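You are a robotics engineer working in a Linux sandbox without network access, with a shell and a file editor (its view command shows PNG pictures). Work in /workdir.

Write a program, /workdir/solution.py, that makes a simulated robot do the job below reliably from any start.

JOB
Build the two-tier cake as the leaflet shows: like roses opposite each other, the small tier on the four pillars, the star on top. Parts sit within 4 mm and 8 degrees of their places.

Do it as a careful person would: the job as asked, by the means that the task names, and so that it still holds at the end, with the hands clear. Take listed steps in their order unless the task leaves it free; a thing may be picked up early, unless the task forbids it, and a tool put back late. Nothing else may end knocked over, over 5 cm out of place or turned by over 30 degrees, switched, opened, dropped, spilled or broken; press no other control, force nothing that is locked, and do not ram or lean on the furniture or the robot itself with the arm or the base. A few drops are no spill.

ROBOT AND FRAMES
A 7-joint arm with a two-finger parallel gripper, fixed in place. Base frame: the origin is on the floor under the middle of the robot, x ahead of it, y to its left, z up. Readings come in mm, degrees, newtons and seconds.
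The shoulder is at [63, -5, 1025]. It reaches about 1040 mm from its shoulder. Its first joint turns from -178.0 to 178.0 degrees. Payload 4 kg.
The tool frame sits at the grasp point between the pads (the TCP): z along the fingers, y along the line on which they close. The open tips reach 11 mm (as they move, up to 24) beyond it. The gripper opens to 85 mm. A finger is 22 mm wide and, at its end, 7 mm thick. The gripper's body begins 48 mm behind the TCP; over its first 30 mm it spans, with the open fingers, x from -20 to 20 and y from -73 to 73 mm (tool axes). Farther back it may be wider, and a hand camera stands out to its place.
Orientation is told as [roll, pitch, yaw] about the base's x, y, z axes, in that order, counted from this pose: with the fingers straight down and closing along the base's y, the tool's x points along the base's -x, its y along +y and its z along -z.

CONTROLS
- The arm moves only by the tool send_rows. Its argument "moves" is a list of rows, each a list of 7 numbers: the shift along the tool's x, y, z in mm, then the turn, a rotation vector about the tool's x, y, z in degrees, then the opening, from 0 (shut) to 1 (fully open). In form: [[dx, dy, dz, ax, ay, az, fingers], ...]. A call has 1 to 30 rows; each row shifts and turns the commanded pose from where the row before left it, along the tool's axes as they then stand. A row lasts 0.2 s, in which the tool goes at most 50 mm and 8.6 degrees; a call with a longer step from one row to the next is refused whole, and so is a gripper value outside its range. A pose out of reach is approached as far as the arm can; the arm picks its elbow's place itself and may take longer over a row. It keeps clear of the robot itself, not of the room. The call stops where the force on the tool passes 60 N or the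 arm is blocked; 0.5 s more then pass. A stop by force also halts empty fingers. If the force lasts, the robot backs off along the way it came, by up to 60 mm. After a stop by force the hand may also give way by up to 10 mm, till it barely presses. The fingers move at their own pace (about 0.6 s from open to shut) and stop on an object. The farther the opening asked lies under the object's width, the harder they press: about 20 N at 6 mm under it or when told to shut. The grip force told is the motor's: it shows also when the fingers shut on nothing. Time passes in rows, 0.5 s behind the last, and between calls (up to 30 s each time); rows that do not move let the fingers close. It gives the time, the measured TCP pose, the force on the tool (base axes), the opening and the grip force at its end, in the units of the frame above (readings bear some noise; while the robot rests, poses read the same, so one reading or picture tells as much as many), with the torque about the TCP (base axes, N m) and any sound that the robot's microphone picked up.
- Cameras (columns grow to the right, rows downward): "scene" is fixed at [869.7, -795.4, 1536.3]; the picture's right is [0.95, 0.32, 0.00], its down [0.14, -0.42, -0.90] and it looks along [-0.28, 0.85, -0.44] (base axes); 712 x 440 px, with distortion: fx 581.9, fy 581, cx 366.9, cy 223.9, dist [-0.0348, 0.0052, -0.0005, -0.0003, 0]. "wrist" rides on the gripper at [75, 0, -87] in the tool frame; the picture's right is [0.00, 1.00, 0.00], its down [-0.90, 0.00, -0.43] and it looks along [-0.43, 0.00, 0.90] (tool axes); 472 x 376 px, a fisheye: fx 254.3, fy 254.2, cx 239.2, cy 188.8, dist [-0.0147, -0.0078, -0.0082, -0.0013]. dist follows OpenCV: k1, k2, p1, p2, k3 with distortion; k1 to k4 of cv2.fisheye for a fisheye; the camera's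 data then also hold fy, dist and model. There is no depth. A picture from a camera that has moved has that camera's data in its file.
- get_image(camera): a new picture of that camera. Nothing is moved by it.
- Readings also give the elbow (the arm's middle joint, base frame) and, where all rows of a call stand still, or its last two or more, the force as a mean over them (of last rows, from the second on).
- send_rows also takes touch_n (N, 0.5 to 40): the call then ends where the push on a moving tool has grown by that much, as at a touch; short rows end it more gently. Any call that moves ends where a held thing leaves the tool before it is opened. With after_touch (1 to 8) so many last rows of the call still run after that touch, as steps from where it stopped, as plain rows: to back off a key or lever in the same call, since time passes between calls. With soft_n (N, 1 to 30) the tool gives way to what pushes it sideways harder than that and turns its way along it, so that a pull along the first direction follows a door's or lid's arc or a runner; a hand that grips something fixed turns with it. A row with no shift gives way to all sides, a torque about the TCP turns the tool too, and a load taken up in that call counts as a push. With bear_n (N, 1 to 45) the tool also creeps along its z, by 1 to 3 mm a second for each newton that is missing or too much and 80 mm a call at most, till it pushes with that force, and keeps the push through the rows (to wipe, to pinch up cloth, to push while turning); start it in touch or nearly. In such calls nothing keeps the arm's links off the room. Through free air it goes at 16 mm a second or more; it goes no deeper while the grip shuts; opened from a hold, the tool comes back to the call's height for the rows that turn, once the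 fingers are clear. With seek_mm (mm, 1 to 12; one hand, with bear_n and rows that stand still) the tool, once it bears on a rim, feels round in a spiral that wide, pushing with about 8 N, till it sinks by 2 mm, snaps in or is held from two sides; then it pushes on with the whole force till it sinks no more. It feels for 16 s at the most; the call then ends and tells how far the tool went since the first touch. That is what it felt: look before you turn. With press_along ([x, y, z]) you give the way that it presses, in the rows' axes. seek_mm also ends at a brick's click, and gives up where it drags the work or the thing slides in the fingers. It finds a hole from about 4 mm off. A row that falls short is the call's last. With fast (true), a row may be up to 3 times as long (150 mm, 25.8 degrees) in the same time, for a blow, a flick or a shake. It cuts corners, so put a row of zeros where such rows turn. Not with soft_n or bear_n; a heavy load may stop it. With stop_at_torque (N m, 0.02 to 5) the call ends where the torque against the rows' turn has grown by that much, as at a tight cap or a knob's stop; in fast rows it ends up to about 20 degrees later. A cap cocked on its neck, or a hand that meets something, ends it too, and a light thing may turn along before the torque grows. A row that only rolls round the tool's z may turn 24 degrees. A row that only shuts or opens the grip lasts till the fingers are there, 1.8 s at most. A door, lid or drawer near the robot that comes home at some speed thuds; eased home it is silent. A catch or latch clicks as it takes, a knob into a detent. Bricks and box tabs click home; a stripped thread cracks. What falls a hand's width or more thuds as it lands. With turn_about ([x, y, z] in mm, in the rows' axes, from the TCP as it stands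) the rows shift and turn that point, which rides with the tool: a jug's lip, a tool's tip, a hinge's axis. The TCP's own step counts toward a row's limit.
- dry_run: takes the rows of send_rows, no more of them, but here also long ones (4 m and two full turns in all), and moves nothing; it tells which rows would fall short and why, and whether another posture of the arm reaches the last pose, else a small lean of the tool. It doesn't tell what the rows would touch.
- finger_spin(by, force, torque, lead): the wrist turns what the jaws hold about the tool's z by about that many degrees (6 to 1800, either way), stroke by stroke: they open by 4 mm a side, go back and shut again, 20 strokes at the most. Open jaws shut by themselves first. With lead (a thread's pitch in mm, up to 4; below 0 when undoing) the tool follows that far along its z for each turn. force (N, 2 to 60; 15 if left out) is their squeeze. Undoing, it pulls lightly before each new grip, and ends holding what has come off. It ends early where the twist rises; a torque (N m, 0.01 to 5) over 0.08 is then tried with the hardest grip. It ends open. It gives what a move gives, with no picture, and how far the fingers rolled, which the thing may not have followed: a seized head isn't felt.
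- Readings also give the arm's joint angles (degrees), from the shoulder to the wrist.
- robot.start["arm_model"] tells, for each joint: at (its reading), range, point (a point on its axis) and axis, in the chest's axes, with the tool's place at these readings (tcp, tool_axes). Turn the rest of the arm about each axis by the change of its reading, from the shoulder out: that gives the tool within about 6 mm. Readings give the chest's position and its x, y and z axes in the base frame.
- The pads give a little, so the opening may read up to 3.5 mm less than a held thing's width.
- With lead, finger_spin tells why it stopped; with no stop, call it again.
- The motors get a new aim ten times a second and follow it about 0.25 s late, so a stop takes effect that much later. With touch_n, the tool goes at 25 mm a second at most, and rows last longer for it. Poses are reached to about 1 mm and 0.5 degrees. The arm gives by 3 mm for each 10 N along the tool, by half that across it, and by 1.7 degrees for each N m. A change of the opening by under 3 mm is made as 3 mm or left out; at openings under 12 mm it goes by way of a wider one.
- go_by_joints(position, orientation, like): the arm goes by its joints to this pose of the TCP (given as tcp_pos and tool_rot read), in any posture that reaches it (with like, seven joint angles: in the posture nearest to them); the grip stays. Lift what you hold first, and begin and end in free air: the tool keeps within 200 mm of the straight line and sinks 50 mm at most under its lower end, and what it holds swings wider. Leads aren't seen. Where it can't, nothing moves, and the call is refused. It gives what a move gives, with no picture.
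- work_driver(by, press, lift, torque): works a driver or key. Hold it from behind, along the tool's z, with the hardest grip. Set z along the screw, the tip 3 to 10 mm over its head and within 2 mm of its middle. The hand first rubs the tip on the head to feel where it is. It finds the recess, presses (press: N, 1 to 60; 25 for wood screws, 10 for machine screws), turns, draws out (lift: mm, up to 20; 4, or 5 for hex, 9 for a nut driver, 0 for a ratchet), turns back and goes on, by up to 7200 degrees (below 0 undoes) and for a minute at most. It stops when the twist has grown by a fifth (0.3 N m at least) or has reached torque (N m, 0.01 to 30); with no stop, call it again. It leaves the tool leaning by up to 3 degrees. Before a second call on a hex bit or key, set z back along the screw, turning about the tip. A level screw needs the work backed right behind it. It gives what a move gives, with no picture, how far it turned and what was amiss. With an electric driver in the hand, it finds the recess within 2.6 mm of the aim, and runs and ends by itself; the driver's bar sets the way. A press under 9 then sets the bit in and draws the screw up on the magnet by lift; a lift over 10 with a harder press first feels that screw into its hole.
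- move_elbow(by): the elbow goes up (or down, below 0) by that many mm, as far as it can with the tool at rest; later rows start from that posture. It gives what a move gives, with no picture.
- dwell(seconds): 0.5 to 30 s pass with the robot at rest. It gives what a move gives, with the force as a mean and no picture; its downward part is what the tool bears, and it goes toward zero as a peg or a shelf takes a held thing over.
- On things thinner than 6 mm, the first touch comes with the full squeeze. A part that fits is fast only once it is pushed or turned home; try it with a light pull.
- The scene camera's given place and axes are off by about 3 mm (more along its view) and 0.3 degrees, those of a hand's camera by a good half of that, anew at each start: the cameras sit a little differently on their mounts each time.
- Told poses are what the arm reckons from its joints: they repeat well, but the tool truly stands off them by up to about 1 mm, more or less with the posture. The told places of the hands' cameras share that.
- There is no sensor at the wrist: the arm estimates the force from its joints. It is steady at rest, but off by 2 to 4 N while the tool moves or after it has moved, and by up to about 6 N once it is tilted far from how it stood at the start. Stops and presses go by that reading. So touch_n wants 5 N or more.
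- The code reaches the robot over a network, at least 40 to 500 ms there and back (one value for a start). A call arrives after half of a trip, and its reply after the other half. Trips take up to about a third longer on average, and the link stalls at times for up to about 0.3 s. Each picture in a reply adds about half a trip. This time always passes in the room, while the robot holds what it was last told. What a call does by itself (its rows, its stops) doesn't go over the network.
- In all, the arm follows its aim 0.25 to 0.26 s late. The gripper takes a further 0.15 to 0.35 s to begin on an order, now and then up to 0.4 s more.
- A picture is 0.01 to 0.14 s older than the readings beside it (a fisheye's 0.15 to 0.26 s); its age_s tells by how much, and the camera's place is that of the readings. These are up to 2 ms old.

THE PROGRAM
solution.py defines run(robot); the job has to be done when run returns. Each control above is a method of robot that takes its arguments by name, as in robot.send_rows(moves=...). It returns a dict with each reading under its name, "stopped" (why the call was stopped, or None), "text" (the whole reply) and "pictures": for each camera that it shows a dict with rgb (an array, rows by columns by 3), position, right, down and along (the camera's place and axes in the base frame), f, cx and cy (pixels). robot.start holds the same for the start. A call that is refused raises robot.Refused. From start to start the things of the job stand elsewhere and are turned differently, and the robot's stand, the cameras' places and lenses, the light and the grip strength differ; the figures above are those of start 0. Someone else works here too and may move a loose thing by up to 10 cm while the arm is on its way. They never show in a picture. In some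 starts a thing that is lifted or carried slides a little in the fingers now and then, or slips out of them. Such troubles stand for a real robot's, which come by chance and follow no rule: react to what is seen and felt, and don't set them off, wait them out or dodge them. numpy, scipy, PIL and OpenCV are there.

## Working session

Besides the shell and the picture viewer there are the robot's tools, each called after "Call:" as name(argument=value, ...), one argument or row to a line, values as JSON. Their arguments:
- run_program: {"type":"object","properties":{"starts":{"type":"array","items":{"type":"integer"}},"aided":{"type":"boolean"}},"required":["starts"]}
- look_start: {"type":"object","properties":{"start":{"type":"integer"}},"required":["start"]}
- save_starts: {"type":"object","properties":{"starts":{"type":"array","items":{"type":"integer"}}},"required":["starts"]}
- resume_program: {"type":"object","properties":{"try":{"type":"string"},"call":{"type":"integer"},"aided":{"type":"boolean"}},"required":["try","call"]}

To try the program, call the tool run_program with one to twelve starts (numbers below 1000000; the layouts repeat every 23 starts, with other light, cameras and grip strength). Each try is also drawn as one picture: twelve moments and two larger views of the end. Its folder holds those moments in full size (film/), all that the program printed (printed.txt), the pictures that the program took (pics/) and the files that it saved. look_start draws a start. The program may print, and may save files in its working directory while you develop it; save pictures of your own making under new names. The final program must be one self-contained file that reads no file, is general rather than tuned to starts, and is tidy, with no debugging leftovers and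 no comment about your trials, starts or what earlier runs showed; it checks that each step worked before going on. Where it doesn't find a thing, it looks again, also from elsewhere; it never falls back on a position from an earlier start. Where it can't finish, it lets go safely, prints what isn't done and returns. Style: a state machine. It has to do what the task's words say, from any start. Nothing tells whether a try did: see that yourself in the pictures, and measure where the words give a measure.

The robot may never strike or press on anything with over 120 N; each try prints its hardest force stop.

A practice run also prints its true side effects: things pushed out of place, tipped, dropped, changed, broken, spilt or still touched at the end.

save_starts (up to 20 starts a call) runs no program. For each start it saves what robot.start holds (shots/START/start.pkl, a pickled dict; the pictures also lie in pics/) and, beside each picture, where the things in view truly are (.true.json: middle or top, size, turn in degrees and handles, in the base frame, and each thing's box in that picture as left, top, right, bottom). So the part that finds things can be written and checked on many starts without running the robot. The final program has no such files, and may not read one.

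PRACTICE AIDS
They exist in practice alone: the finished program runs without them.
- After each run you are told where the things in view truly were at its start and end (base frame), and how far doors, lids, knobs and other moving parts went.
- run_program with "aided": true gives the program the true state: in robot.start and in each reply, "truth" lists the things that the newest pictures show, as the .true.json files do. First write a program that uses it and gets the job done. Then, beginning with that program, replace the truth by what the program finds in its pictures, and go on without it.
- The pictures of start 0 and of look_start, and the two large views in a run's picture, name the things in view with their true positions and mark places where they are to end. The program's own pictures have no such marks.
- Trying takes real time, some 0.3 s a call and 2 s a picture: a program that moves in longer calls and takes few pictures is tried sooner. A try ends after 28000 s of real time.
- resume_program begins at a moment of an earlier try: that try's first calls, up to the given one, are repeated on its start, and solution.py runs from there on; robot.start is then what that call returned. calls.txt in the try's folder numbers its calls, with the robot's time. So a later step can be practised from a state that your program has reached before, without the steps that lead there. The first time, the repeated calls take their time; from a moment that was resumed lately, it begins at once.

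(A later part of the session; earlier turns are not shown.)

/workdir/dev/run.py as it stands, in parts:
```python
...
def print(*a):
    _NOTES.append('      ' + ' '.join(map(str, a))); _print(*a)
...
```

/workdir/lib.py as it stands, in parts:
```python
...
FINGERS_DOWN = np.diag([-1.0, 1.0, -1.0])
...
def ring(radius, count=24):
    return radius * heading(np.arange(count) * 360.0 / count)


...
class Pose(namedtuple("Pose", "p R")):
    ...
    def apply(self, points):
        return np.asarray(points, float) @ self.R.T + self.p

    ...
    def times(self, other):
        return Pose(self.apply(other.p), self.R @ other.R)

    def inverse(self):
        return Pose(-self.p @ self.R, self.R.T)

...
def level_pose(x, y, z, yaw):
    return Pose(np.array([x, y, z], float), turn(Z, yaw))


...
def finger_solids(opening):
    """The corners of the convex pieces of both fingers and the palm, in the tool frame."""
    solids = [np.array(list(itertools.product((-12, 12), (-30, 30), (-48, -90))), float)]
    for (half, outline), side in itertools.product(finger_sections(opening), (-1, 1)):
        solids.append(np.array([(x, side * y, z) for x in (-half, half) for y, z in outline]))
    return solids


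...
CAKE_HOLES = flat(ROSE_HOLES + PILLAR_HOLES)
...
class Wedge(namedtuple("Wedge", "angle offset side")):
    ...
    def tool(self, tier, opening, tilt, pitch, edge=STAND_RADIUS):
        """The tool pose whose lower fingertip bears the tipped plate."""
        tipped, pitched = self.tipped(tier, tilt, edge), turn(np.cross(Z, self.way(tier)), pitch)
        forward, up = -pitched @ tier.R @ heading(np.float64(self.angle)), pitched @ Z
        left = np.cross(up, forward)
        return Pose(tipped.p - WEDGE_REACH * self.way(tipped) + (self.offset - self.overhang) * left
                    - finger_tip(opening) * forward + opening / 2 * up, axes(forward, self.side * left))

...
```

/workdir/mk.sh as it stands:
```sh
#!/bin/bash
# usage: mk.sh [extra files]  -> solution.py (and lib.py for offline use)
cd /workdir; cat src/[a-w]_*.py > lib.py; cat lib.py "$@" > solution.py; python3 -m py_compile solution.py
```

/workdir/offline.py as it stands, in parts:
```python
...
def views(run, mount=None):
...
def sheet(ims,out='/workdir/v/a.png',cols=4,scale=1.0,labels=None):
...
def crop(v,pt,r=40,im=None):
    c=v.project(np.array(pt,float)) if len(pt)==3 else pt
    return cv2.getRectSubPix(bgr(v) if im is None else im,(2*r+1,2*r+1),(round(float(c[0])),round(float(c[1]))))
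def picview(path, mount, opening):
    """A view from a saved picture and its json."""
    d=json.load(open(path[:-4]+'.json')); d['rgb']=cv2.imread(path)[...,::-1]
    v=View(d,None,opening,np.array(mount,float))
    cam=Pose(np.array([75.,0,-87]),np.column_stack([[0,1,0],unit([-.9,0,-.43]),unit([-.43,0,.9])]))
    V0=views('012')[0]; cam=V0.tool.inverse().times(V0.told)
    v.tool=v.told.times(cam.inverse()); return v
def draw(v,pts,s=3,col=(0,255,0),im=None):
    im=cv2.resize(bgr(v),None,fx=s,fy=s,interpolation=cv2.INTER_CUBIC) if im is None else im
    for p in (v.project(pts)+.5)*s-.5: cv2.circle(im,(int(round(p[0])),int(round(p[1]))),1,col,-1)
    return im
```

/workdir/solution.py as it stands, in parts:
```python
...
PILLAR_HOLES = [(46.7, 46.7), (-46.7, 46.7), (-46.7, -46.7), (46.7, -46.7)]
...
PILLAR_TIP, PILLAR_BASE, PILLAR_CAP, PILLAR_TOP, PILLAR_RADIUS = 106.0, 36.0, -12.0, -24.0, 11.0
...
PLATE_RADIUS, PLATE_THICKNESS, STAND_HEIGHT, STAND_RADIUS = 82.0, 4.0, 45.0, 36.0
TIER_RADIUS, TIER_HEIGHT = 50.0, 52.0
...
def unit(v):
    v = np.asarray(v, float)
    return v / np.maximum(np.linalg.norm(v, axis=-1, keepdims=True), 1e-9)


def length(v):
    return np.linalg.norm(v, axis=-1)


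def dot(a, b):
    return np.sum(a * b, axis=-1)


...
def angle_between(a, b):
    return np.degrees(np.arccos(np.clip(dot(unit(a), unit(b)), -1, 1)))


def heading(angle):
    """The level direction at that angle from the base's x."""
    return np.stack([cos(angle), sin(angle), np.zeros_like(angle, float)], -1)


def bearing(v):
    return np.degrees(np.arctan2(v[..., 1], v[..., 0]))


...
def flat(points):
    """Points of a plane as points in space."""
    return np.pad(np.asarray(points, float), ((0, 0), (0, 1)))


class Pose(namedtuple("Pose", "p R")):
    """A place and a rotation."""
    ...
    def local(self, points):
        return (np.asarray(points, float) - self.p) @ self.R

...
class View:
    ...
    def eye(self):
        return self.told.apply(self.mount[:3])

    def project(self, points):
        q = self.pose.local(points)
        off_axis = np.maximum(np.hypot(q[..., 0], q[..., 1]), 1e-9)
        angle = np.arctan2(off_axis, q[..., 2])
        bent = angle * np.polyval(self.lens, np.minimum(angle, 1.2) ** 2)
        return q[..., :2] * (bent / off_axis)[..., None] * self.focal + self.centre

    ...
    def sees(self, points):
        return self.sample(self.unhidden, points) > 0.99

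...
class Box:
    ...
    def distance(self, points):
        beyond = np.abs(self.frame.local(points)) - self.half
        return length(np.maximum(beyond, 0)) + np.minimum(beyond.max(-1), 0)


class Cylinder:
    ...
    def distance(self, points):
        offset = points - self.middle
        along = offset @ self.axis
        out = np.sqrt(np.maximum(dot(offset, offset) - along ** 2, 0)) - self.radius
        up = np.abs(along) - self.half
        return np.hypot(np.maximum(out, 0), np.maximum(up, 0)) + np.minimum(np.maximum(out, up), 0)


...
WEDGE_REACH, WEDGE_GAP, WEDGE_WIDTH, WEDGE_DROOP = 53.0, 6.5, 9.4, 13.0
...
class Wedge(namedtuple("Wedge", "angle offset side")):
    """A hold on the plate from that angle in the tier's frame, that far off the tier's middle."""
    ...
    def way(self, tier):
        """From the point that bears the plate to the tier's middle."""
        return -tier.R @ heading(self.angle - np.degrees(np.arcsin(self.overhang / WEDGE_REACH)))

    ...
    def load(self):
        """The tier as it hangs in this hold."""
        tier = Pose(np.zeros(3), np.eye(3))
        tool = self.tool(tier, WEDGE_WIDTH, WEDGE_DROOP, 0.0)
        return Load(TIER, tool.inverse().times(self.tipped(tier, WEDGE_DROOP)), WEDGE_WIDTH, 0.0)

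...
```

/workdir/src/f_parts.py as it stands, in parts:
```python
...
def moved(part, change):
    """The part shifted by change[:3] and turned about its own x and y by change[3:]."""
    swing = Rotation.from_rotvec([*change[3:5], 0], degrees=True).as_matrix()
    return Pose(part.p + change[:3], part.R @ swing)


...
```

View /workdir/v/a.png

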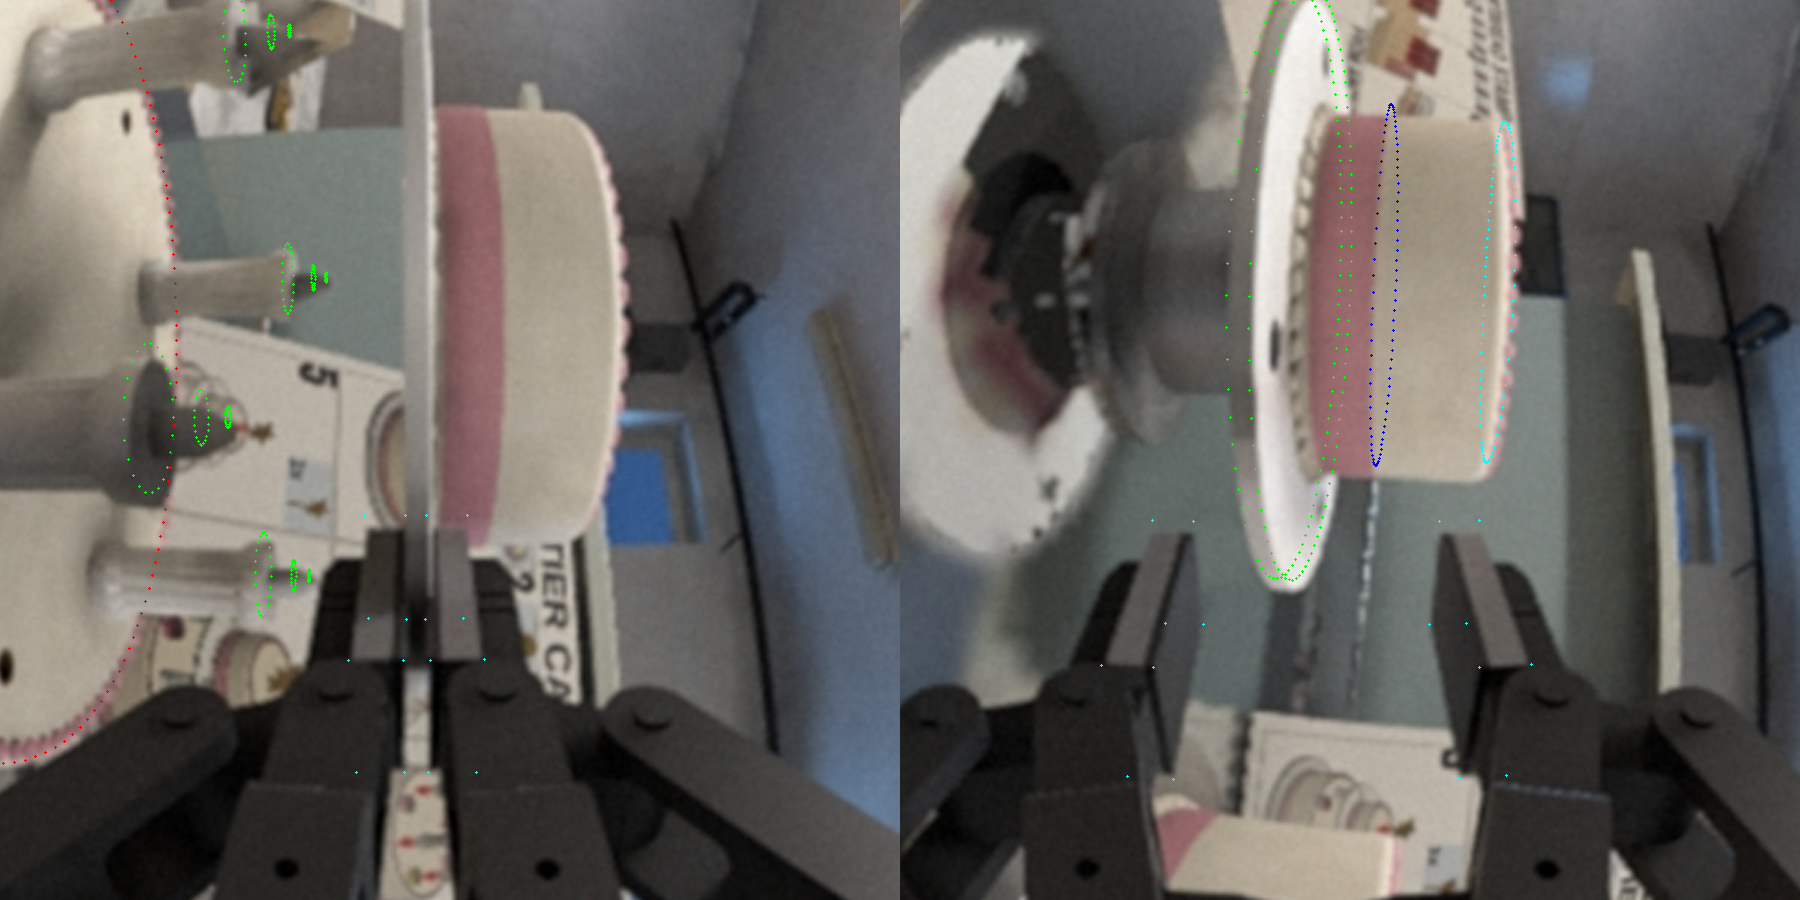

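```bash
cd /workdir && cat > t14.py <<'E'
from offline import *
V=views('012'); cake=level_pose(472.4,374.4,931.7,-41.3); ims=[]
for n in (52,55):
    v=V[n]; im=None
    print(v.centre,v.focal,v.lens,v.tool.inverse().times(v.told))
    for h in cake.apply(CAKE_HOLES[4:]):
        for r,z in ((11,48),(4,56),(1.5,60)): im=draw(v,h+ring(r,24)+z*Z,3,(0,255,0),im)
    im=draw(v,cake.apply(ring(101,120)),3,(0,0,255),im)
    t=level_pose(256.9,503.2,894.8,-45)
    for r,z,c in ((82,4,(0,255,0)),(47,53,(255,255,0))): im=draw(v,t.apply(ring(r,90)+z*Z),3,c,im)
    for s in finger_solids(v.opening)[1:3]: im=draw(v,v.tool.apply(s),3,(255,255,0),im)
    ims.append(im[100:1000,250:1150])
for n in (57,61): v=V[n]; print(v.last['tcp_pos'],v.last['tool_rot'],v.tool.p,Rotation.from_matrix(v.tool.R@FINGERS_DOWN).as_euler('xyz',degrees=True),v.last['ft_torque'],v.last['joint angles'])
sheet(ims,cols=2,scale=1)
E
python3 t14.py
```

```text
[239.2 188.8] [254.3 254.2] [-0. -0. -0. -0.  1.] Pose(p=array([ 75.2,   0. , -87.1]), R=array([[-0. , -0.9, -0.4],
       [ 1. , -0. ,  0. ],
       [-0. , -0.4,  0.9]]))
[239.2 188.8] [254.3 254.2] [-0. -0. -0. -0.  1.] Pose(p=array([ 75.2,   0. , -87.1]), R=array([[-0. , -0.9, -0.4],
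       [ 1. , -0. ,  0. ],
       [-0. , -0.4,  0.9]]))
[293.8, 385.1, 917.1] [81.1, -0.1, 2.9] [293.9 385.  916.9] [81.  -0.2  2.9] [-0.04, 0.15, -0.54] [29.0, 55.4, 15.0, 140.9, -106.0, 97.3, -78.8]
[511.8, 300.7, 1018.8] [90.2, -0.1, 6.5] [ 512.2  300.7 1018.9] [90.2 -0.2  6.5] [-0.34, 0.04, -0.11] [5.7, 51.3, 10.5, 98.8, -87.9, 100.9, -119.6]
```

View /workdir/v/a.png

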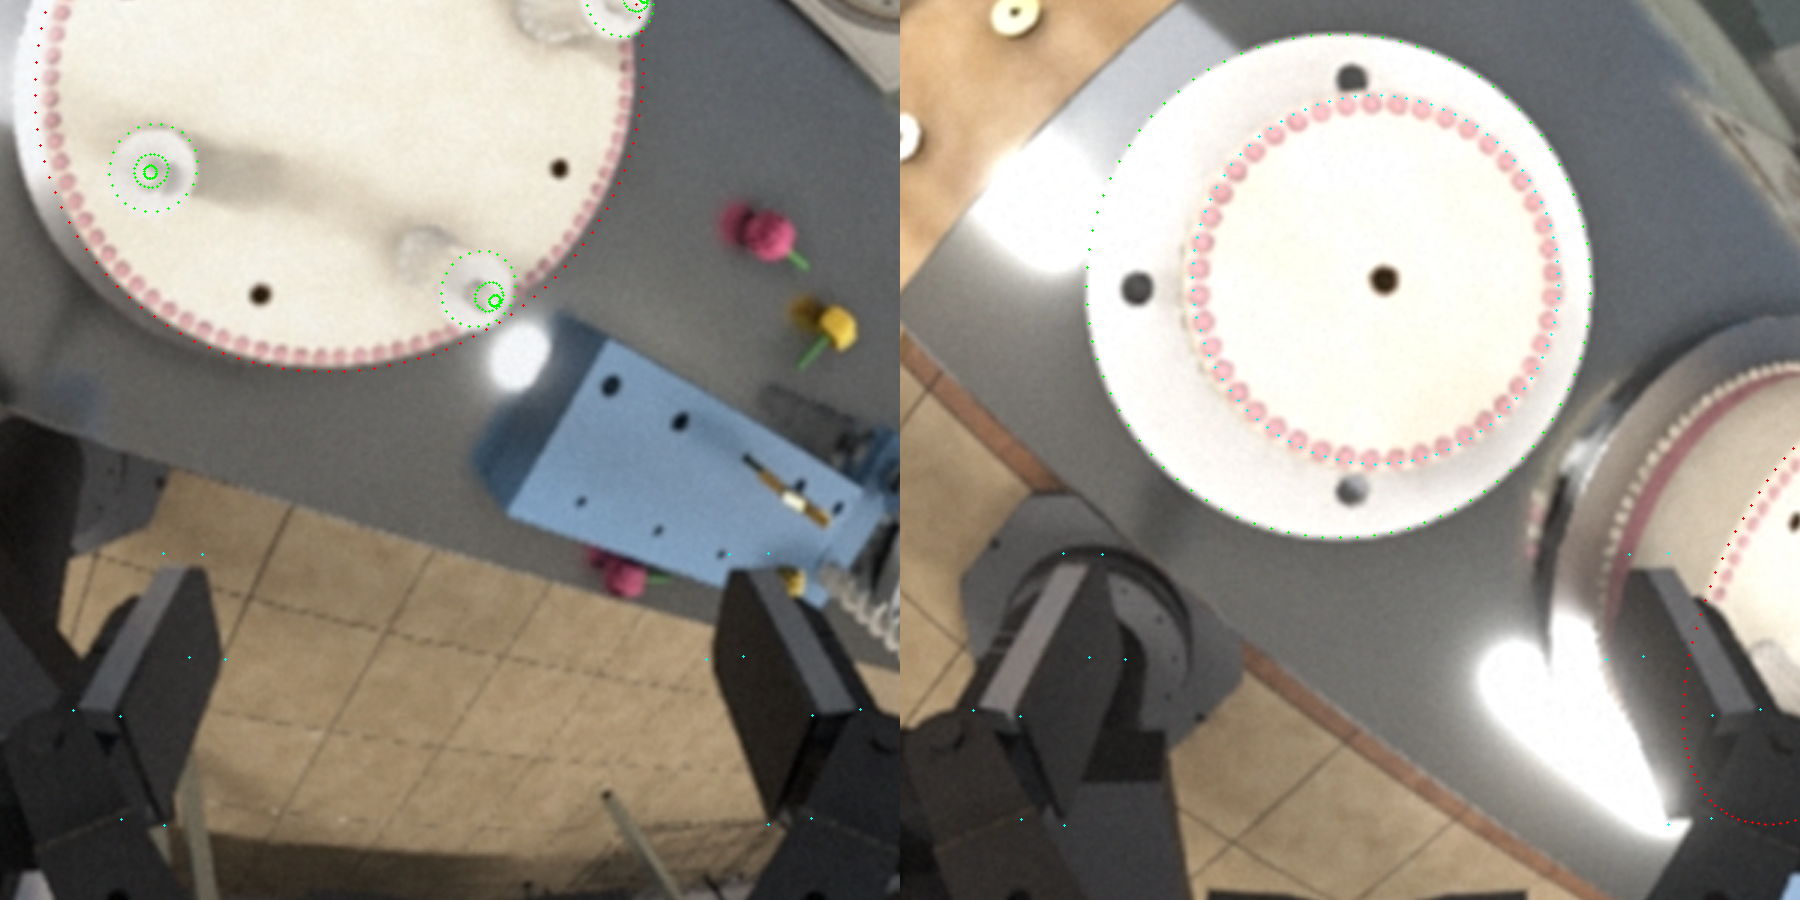

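```bash
cd /workdir && cat > t14.py <<'E'
from offline import *
f=sorted(glob.glob('runs/031_start0/pics/*wrist.png')); g=sorted(glob.glob('runs/032_start0/pics/*wrist.png'))
print([x[-13:-10] for x in f],[x[-13:-10] for x in g])
ims=[cv2.imread(x)[0:290,110:360] for x in (f[5],f[7],f[8],g[5],g[7],g[8])]
sheet(ims,cols=3,scale=2.4)
E
python3 t14.py
```

```text
['223', '226', '229', '233', '235', '237', '239', '241', '243', '247', '250', '253', '255'] ['223', '226', '230', '233', '235', '237', '239', '241', '244', '247', '250', '253', '255']
```

View /workdir/v/a.png

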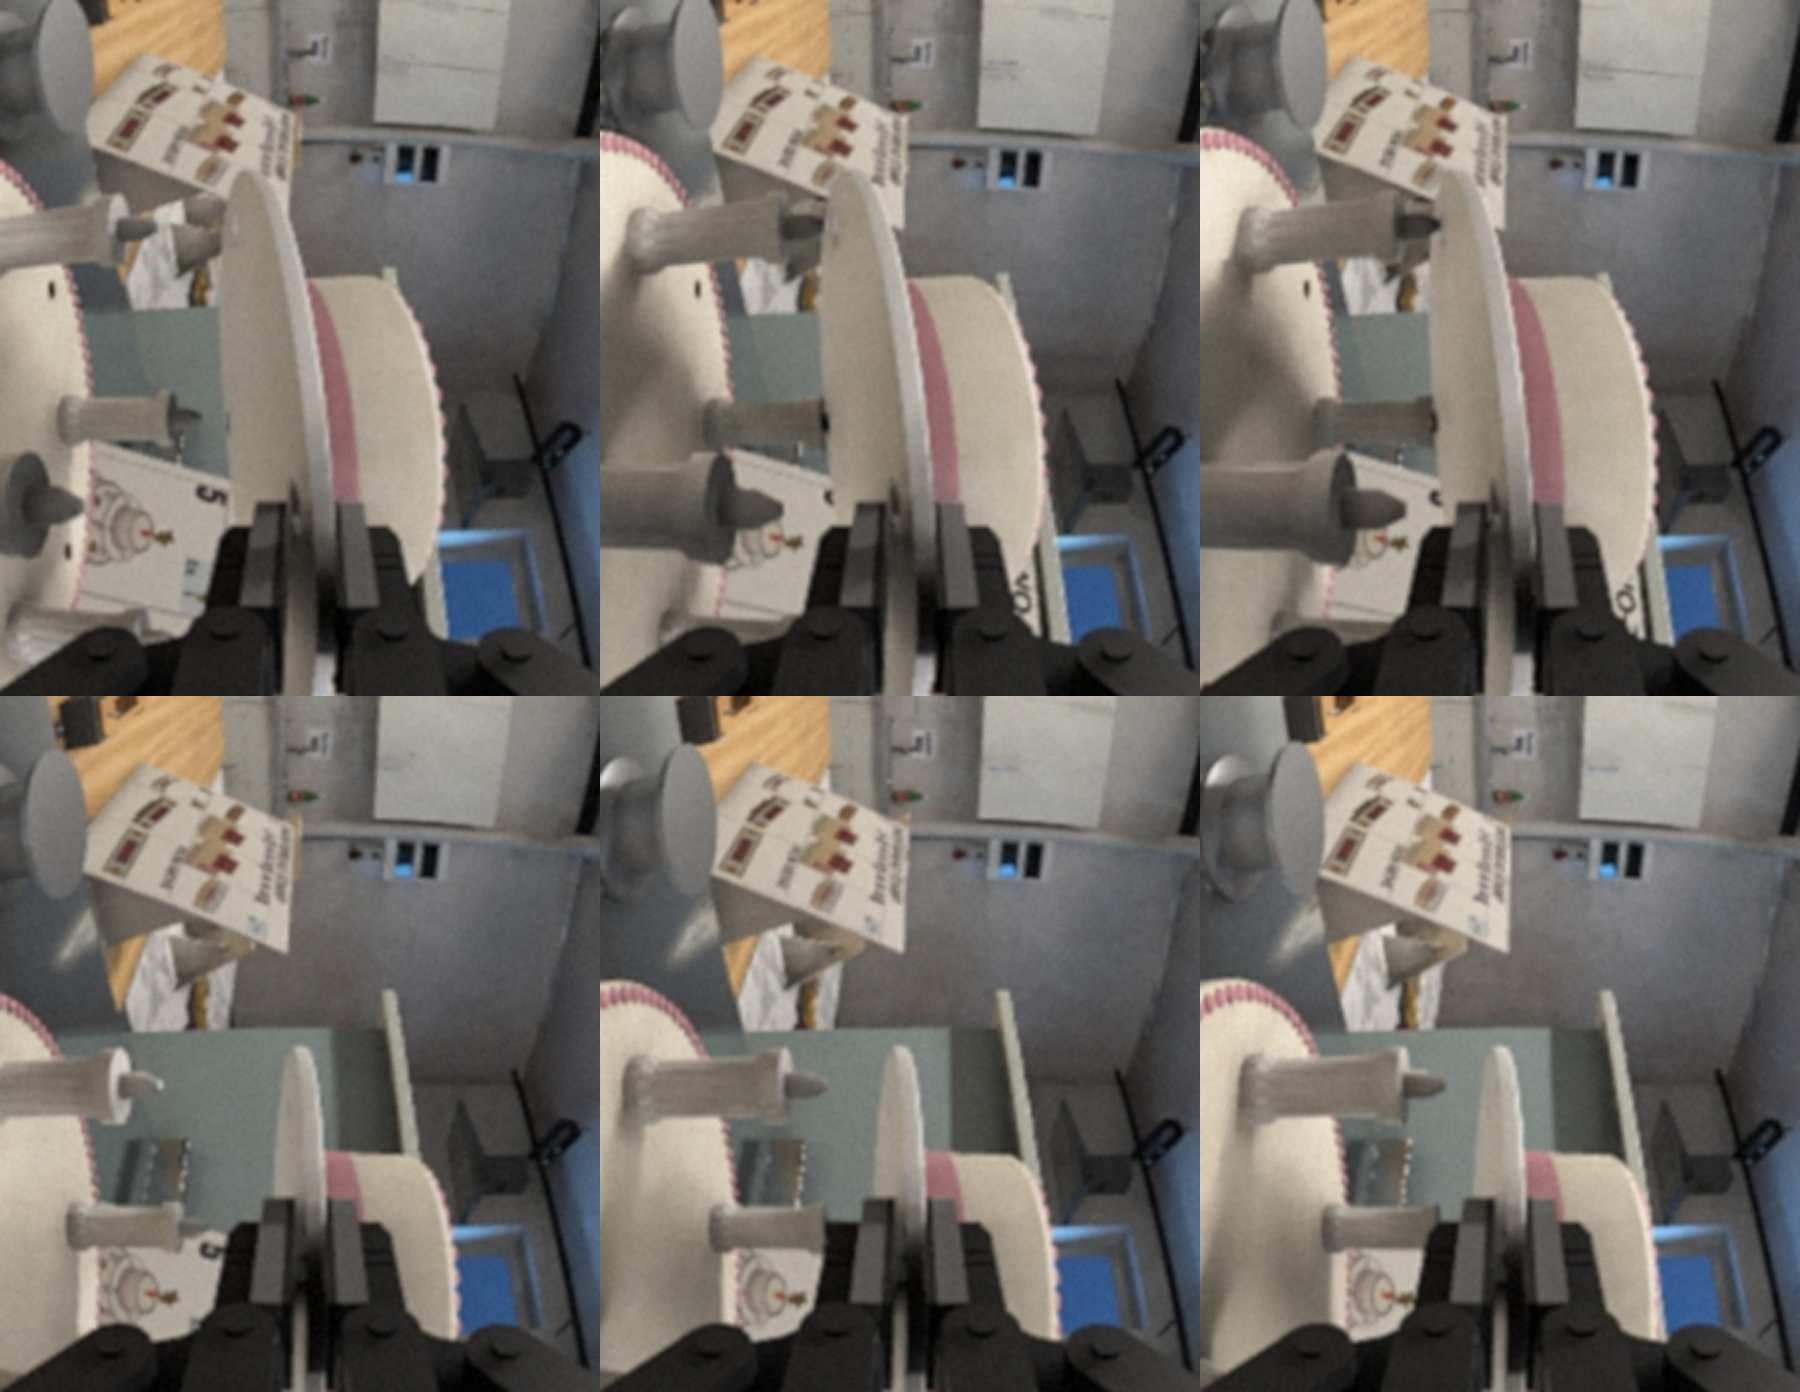

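```bash
cd /workdir && cat > t14.py <<'E'
from offline import *
V=views('012')
print([(v.n,v.tag) for v in V[64:]])
ims=[crop(v,[472,374,1000],130) for v in V[66:68]]
v=V[61]; ims.append(crop(v,np.array([175.,130]),130))
sheet(ims,cols=3,scale=2.4)
E
python3 t14.py
```

```text
[(64, 'run/g/set_tier'), (65, 'run/g/set_tier'), (66, 'check/look_round/look_from'), (67, 'check/look_round/look_from'), (68, 'find/look_round/look_from'), (69, 'find/look_round/look_from'), (70, 'find/look_round/look_from'), (71, 'run/g/pick'), (72, 'run/g/pick'), (73, 'run/g/pick'), (74, 'run/g/insert'), (75, 'run/g/insert'), (76, 'g/insert/let_go'), (77, 'check/look_round/look_from'), (78, 'check/look_round/look_from')]
```

View /workdir/v/a.png

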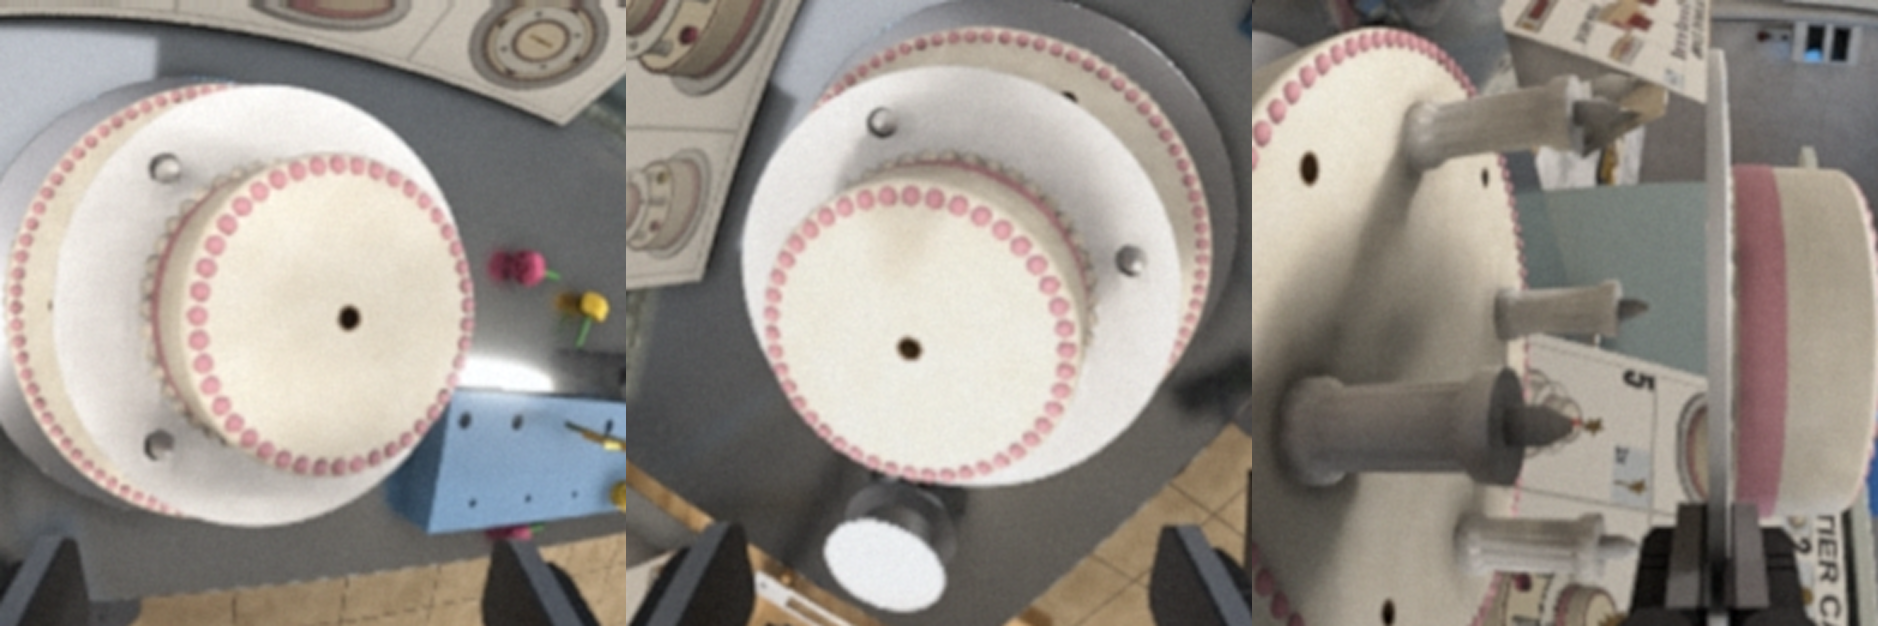

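```bash
cd /workdir && cat >> src/f_parts.py <<'E'


# --------------------------------------------------------------------------------------
# Fitting the outline of the small tier and of the standing pillars
# --------------------------------------------------------------------------------------
TIER_SHAPE = [Cylinder(np.zeros(3), Z, radius, start, end) for start, end, radius in (
    (0.0, PLATE_THICKNESS, PLATE_RADIUS), (8.0, 22.5, TIER_RADIUS + 0.4), (22.5, TIER_HEIGHT, TIER_RADIUS))]
PILLARS_SHAPE = [Cylinder(hole, Z, radius, start, end) for hole in flat(PILLAR_HOLES)
                 for start, end, radius in ((7.0, 41.0, 9.0), (43.0, 48.0, PILLAR_RADIUS), (48.0, 54.0, 4.0))]


def outline(eye, shape):
    """Points on the edges that upright cylinders show to the eye, and the way each edge runs."""
    points, ways = [], []
    for piece in shape:
        offset = eye - piece.middle
        half = np.degrees(np.arccos(min(piece.radius / length(offset[:2]), 1.0)))
        for side, height in itertools.product((-1, 1), np.arange(1 - piece.half, piece.half, 1.5)):
            points.append(piece.middle + piece.radius * heading(bearing(offset) + side * half) + height * Z)
            ways.append(Z)
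        for side, spoke in itertools.product((-1, 1), ring(piece.radius, int(1.5 * piece.radius))):
            points.append(piece.middle + spoke + side * piece.half * Z)
            ways.append(unit(np.cross(Z, spoke)))
    points, ways = np.array(points), np.array(ways)
    rays = points[:, None] + unit(eye - points)[:, None] * np.geomspace(1, 130, 40)[:, None]
    free = np.min([piece.distance(rays).min(1) for piece in shape], axis=0) > -0.3
    return points[free], ways[free]


def edge_strength(view, pixels, normals):
    """From 0 to 1: how clearly an edge with that normal runs through each pixel."""
    image = cv2.GaussianBlur(np.sqrt(view.rgb), (0, 0), 0.8)
    pixels = pixels.astype(np.float32)
    dy, dx = (cv2.remap(slope, pixels, None, cv2.INTER_LINEAR) for slope in np.gradient(image, axis=(0, 1)))
    nx, ny = normals[:, 0, None, None], normals[:, 1, None, None]
    strength = np.maximum(length(dx * nx + dy * ny) - length(dy * nx - dx * ny), 0)
    return strength / (strength + 0.5) * cv2.remap(view.unhidden, pixels, None, cv2.INTER_LINEAR)


def fit_outline(views, shape, guess, doubt, pivot=(0.0, 0.0, 0.0)):
    """The pose near the guess at which the shape's edges show best, and how well they do.

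    doubt tells how far off the guess may be along its axes, and about its x and y at the pivot."""
    def posed(change):
        turned = moved(Pose(np.array(pivot), np.eye(3)), change)
        return guess.times(turned).times(Pose(-np.array(pivot), np.eye(3)))

    random, change, steps = np.random.default_rng(0), np.zeros(5), np.arange(-80, 81) / 4
    for spread in (1.0, 0.25):
        pose, strengths, slopes = posed(change), [], []
        for view in views:
            points, ways = outline(pose.local(view.eye), shape)
            shown = view.sees(pose.apply(points))
            points, ways = points[shown], ways[shown]
            if len(points) < 20:
                continue
            pixels = view.project(pose.apply(points))
            normals = unit(view.project(pose.apply(points + 0.1 * ways)) - pixels)[:, ::-1] * [1, -1]
            strengths.append(edge_strength(view, pixels[:, None] + steps[:, None] * normals[:, None], normals))
            slopes.append(np.column_stack([dot(view.project(posed(change + step).apply(points)) - pixels, normals)
                                           for step in np.eye(5) * 0.1]) / 0.1)
        if not strengths:
            return guess, 0.0
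        strengths, slopes, centre = np.vstack(strengths), np.vstack(slopes), change
        trials = centre + spread * np.multiply(doubt, random.normal(size=(6000, 5)))
        for _ in range(9):
            columns = np.clip(((trials - centre) @ slopes.T - steps[0]) * 4, 0, len(steps) - 1).round()
            scores = strengths[np.arange(len(slopes)), columns.astype(int)].mean(1)
            order = np.argsort(0.003 * ((trials / doubt) ** 2).sum(1) - scores)
            change, score, best = trials[order[0]], scores[order[0]], trials[order[:40]]
            mates = random.integers(len(best), size=(3, 800))
            trials = np.vstack([best, best[mates[0]] + 0.4 * (best[mates[1]] - best[mates[2]])])
    return posed(change), score
E
./mk.sh && cat > t14.py <<'E'
from offline import *
import time
M=[-0.196, 1.07, -0.896, -0.172, 0.257, -0.063]
V=views('012'); cake=level_pose(472.4,374.4,931.7,-41.3); ims=[]
def show(v,shape,pose,im=None,col=(0,255,0)):
    p,_=outline(pose.local(v.eye),shape); p=pose.apply(p); return draw(v,p[v.sees(p)],3,col,im)
def rep(tag,p,s): print(tag,p.apply(26*Z),'tilt %.1f'%angle_between(p.axis,Z),'score %.2f'%s)
t0=time.time()
p,s=fit_outline([V[57]],TIER_SHAPE,level_pose(256.9,503.2,894.8,-45),[3,3,1.5,.7,.7]); rep('stand',p,s); ims.append(show(V[57],TIER_SHAPE,p)[50:850,400:1100]); print(time.time()-t0)
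for n in (61,62):
    p,s=fit_outline([V[n]],PILLARS_SHAPE,cake,[2,2,1.5,.1,.1]); print('pillars',p.p-cake.p,s); im=show(V[n],PILLARS_SHAPE,p)
    p,s=fit_outline([V[n]],TIER_SHAPE,level_pose(472,378,V[n].tool.p[2]-3,-41),[3,3,2,3,3]); rep('held',p,s); print([x['centre'] for x in V[n].truth if 'small' in x['name']])
ims.append(show(V[n],TIER_SHAPE,p,im,(0,0,255))[50:850,300:1000])
for run,off,op in (('031',0,9.8),('032',49,6.2)):
    f=sorted(glob.glob('runs/%s_start0/pics/*wrist.png'%run))
    for k in (4,5,6):
        v=picview(f[k],M,op); w=Wedge(329 if off else 315,off,1)
        L=w.load(); g=v.tool.times(L.hold); piv=-WEDGE_REACH*w.way(Pose(np.zeros(3),np.eye(3)))
        p,s=fit_outline([v],TIER_SHAPE,g,[3,3,1.2,5,5],piv); rep(run+' %d'%k,p,s); im=show(v,TIER_SHAPE,p,None,(0,0,255))
        if k>4: q,s=fit_outline([v],PILLARS_SHAPE,cake,[2,2,1.5,.1,.1]); print('   pillars',q.p-cake.p,s); im=show(v,PILLARS_SHAPE,q,im)
    ims.append(im[50:850,300:1000])
p,s=fit_outline(V[66:68],TIER_SHAPE,level_pose(475,371,984,-41),[4,4,5,4,4]); rep('top',p,s)
ims+=[show(v,TIER_SHAPE,p)[50:850,350:1050] for v in V[66:68]]
sheet(ims,cols=3,scale=0.9)
E
python3 t14.py; grep -n "trial(" runs/031*/solution.py | tail -1; grep -E "^(up|hover|10) " runs/032*/printed.txt
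```

```text
stand [260.1 503.8 921.7] tilt 0.6 score 0.57
0.16889572143554688
pillars [ 2.1 -0.7  1. ] 0.3787225386590007
held [ 474.1  379.6 1041.3] tilt 4.8 score 0.30
[[471.0, 379.0, 1040.0]]
pillars [ 2.5 -0.   1. ] 0.375930838190407
held [ 474.2  380.2 1023.1] tilt 0.7 score 0.35
[[471.0, 379.0, 1021.0]]
031 4 [257.7 513.3 952.6] tilt 13.9 score 0.44
031 5 [ 474.3  382.9 1045. ] tilt 13.6 score 0.38
   pillars [2.4 0.5 0.9] 0.3925007836518127
031 6 [ 473.2  384.4 1029.5] tilt 13.8 score 0.36
   pillars [2.6 0.5 1.3] 0.35738611367511164
032 4 [264.9 510.2 961.5] tilt 7.2 score 0.45
032 5 [ 477.3  383.9 1036.4] tilt 19.7 score 0.35
   pillars [ 2.2 -0.9  1.6] 0.4161821874790593
032 6 [ 480.4  377.9 1037.4] tilt 6.2 score 0.41
   pillars [ 2.3 -0.8  1.3] 0.40519068624933285
top [ 471.7  375.  1005.5] tilt 0.5 score 0.44
1798:    trial(robot, 330, 0)
up w 6.2 g 11.1 Fz -5.6 None [([261.0, 509.0, 961.0], -44.0, 7)]
hover w 6.2 g 10.9 Fz -2.7 None [([478.0, 382.0, 1051.0], -40.0, 7)]
10 w 6.2 g 11.0 Fz -2.5 None [([478.0, 382.0, 1035.0], -40.0, 7)]
```

View /workdir/v/a.png

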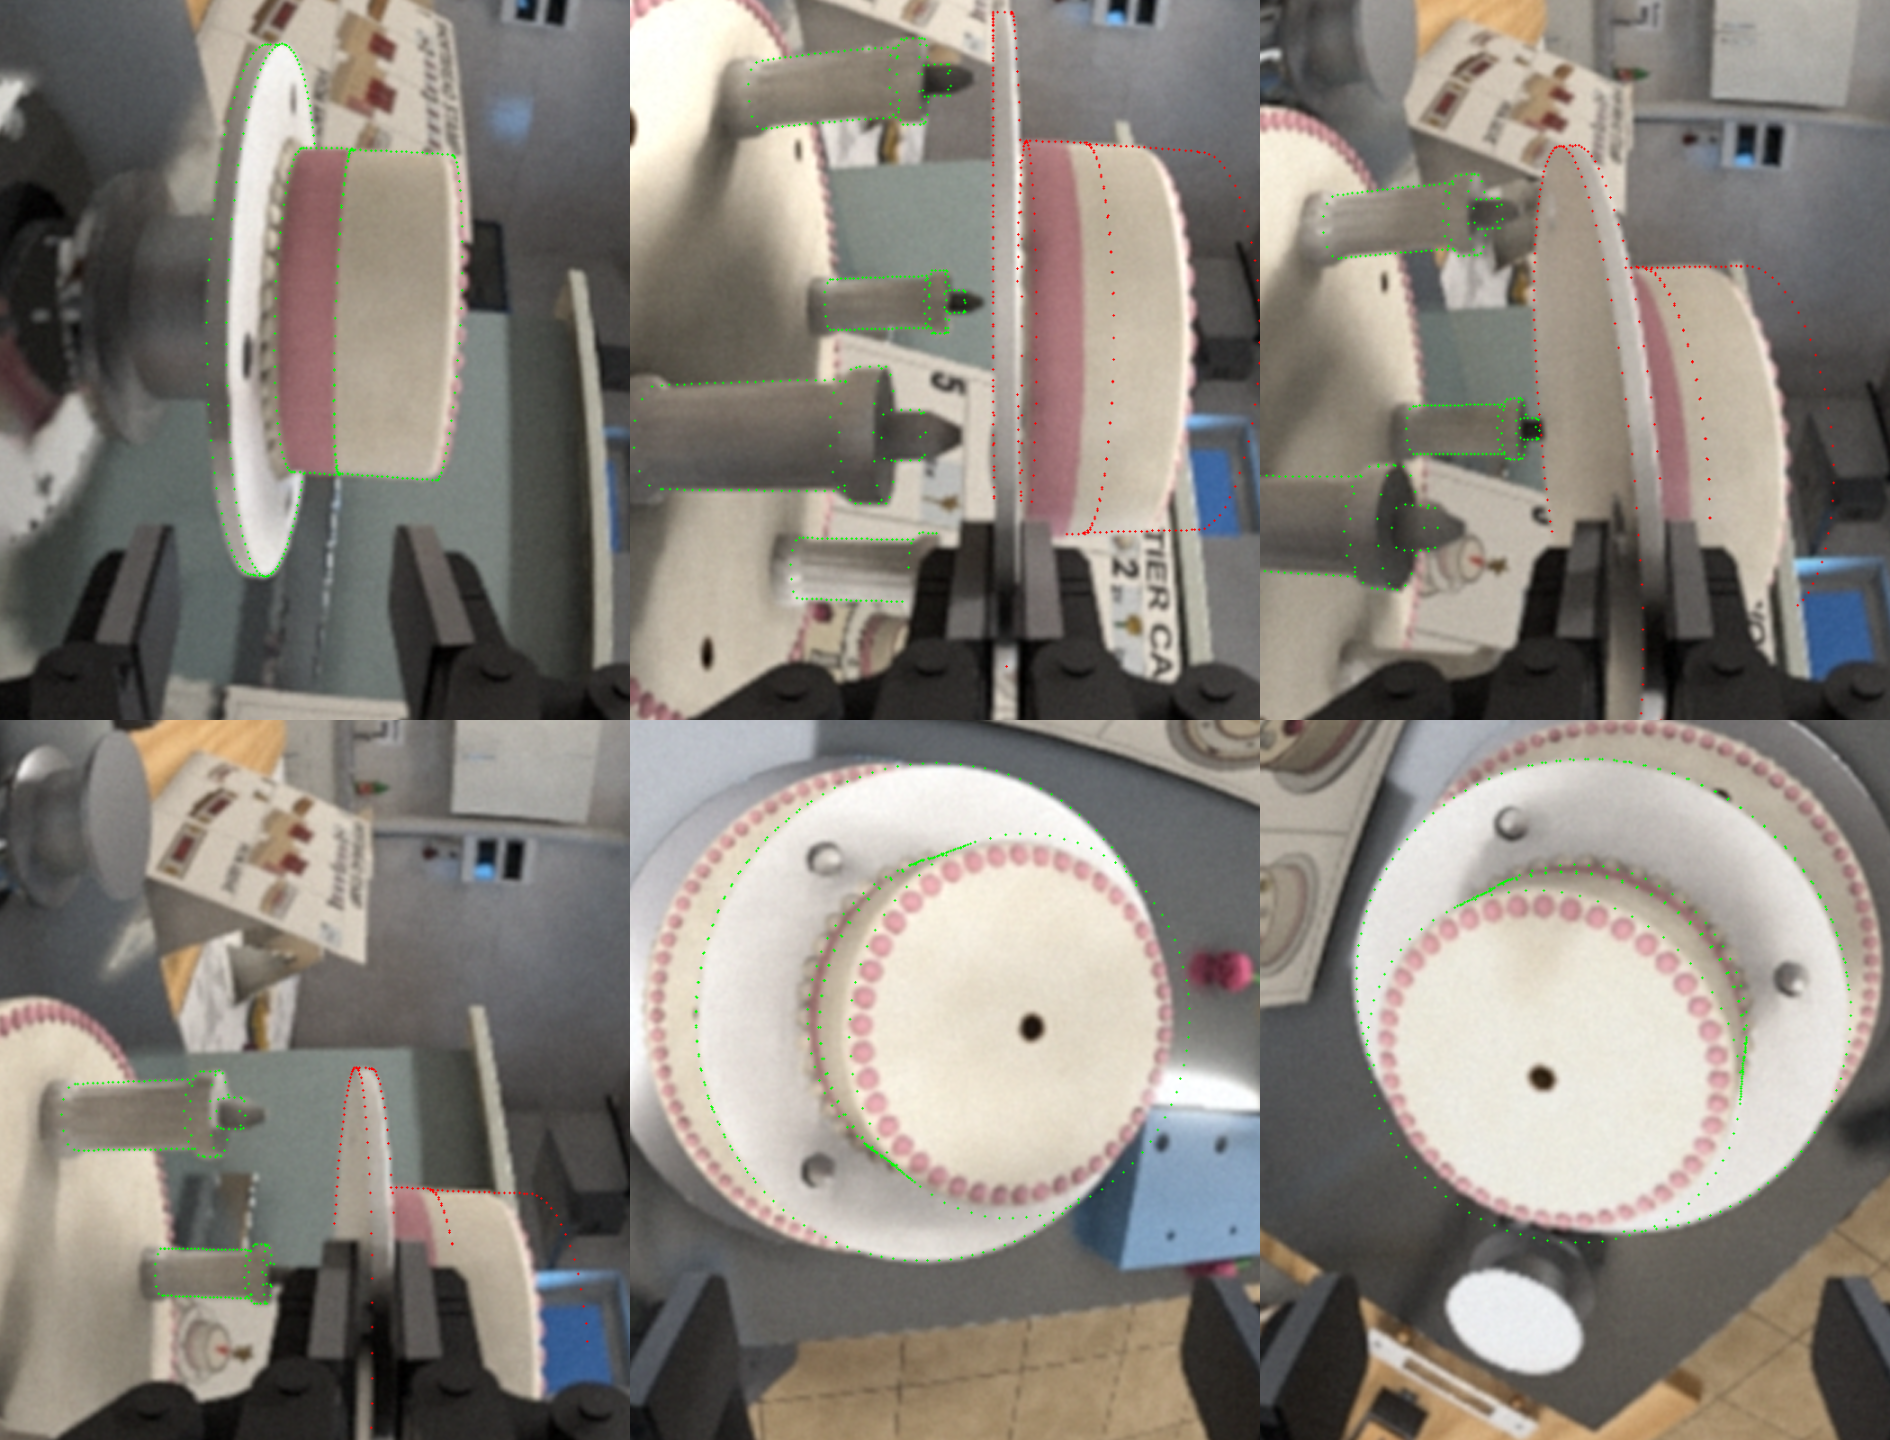

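```bash
cd /workdir && cat > t15.py <<'E'
from offline import *
f=sorted(glob.glob('runs/026_start0/pics/*wrist.png'))[-11:]; g=sorted(glob.glob('runs/031_start0/pics/*wrist.png'))[:4]; h=sorted(glob.glob('runs/032_start0/pics/*wrist.png'))[:3]
F=f+g+h
sheet([cv2.imread(x)[20:260,180:360] for x in F],cols=6,scale=1.6,labels=[x[5:8]+' '+x[-13:-10] for x in F])
E
python3 t15.py; tail -12 runs/026*/printed.txt | cut -c1-60; ls runs/026*/pics | tail -24 | tr '\n' ' '
```

```text
in [280.8 436.  925.1] w 65.5 g 0.0 F [-4.1 -1.5 -1.1] [0.02
50 [281.7 433.5 924.2] w 49.9 g 0.0 F [-3.9 -0.6 -2.5] [0.02
36 [281.9 432.8 919.9] w 36.3 g 0.7 F [-3.6 -1.3 -2.9] [0.07
24 [282.3 431.9 916.7] w 25.0 g 0.8 F [-3.4 -1.9 -1.3] [-0.2
13 [282.  431.8 914.4] w 13.3 g 0.8 F [-2.7 -1.7 -1.9] [-0.0
6.5 [282.1 431.8 914.1] w 6.6 g 0.8 F [-2.5 -1.6 -2.2] [-0.0
arc [282.  431.8 914.9] w 6.6 g 0.9 F [-3.4 -1.3 -2. ] [-0.0
arc [281.8 432.8 917. ] w 8.6 g 7.4 F [-2.7 -1.2 -1.5] [-0.1
arc [281.7 433.2 919.4] w 9.4 g 8.2 F [-2.9 -2.9 -4.9] [-0.1
up [281.7 433.1 949.6] w 9.4 g 8.8 F [-2.  -2.3 -6.2] [0.13,
rest [281.8 433.2 949.5] w 9.4 g 9.2 F [-2.  -2.3 -6.2] [0.1
214_wrist.json 214_wrist.png 217_wrist.json 217_wrist.png 221_wrist.json 221_wrist.png 224_wrist.json 224_wrist.png 227_wrist.json 227_wrist.png 229_wrist.json 229_wrist.png 231_wrist.json 231_wrist.png 233_wrist.json 233_wrist.png 235_wrist.json 235_wrist.png 238_wrist.json 238_wrist.png 241_wrist.json 241_wrist.png 
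```

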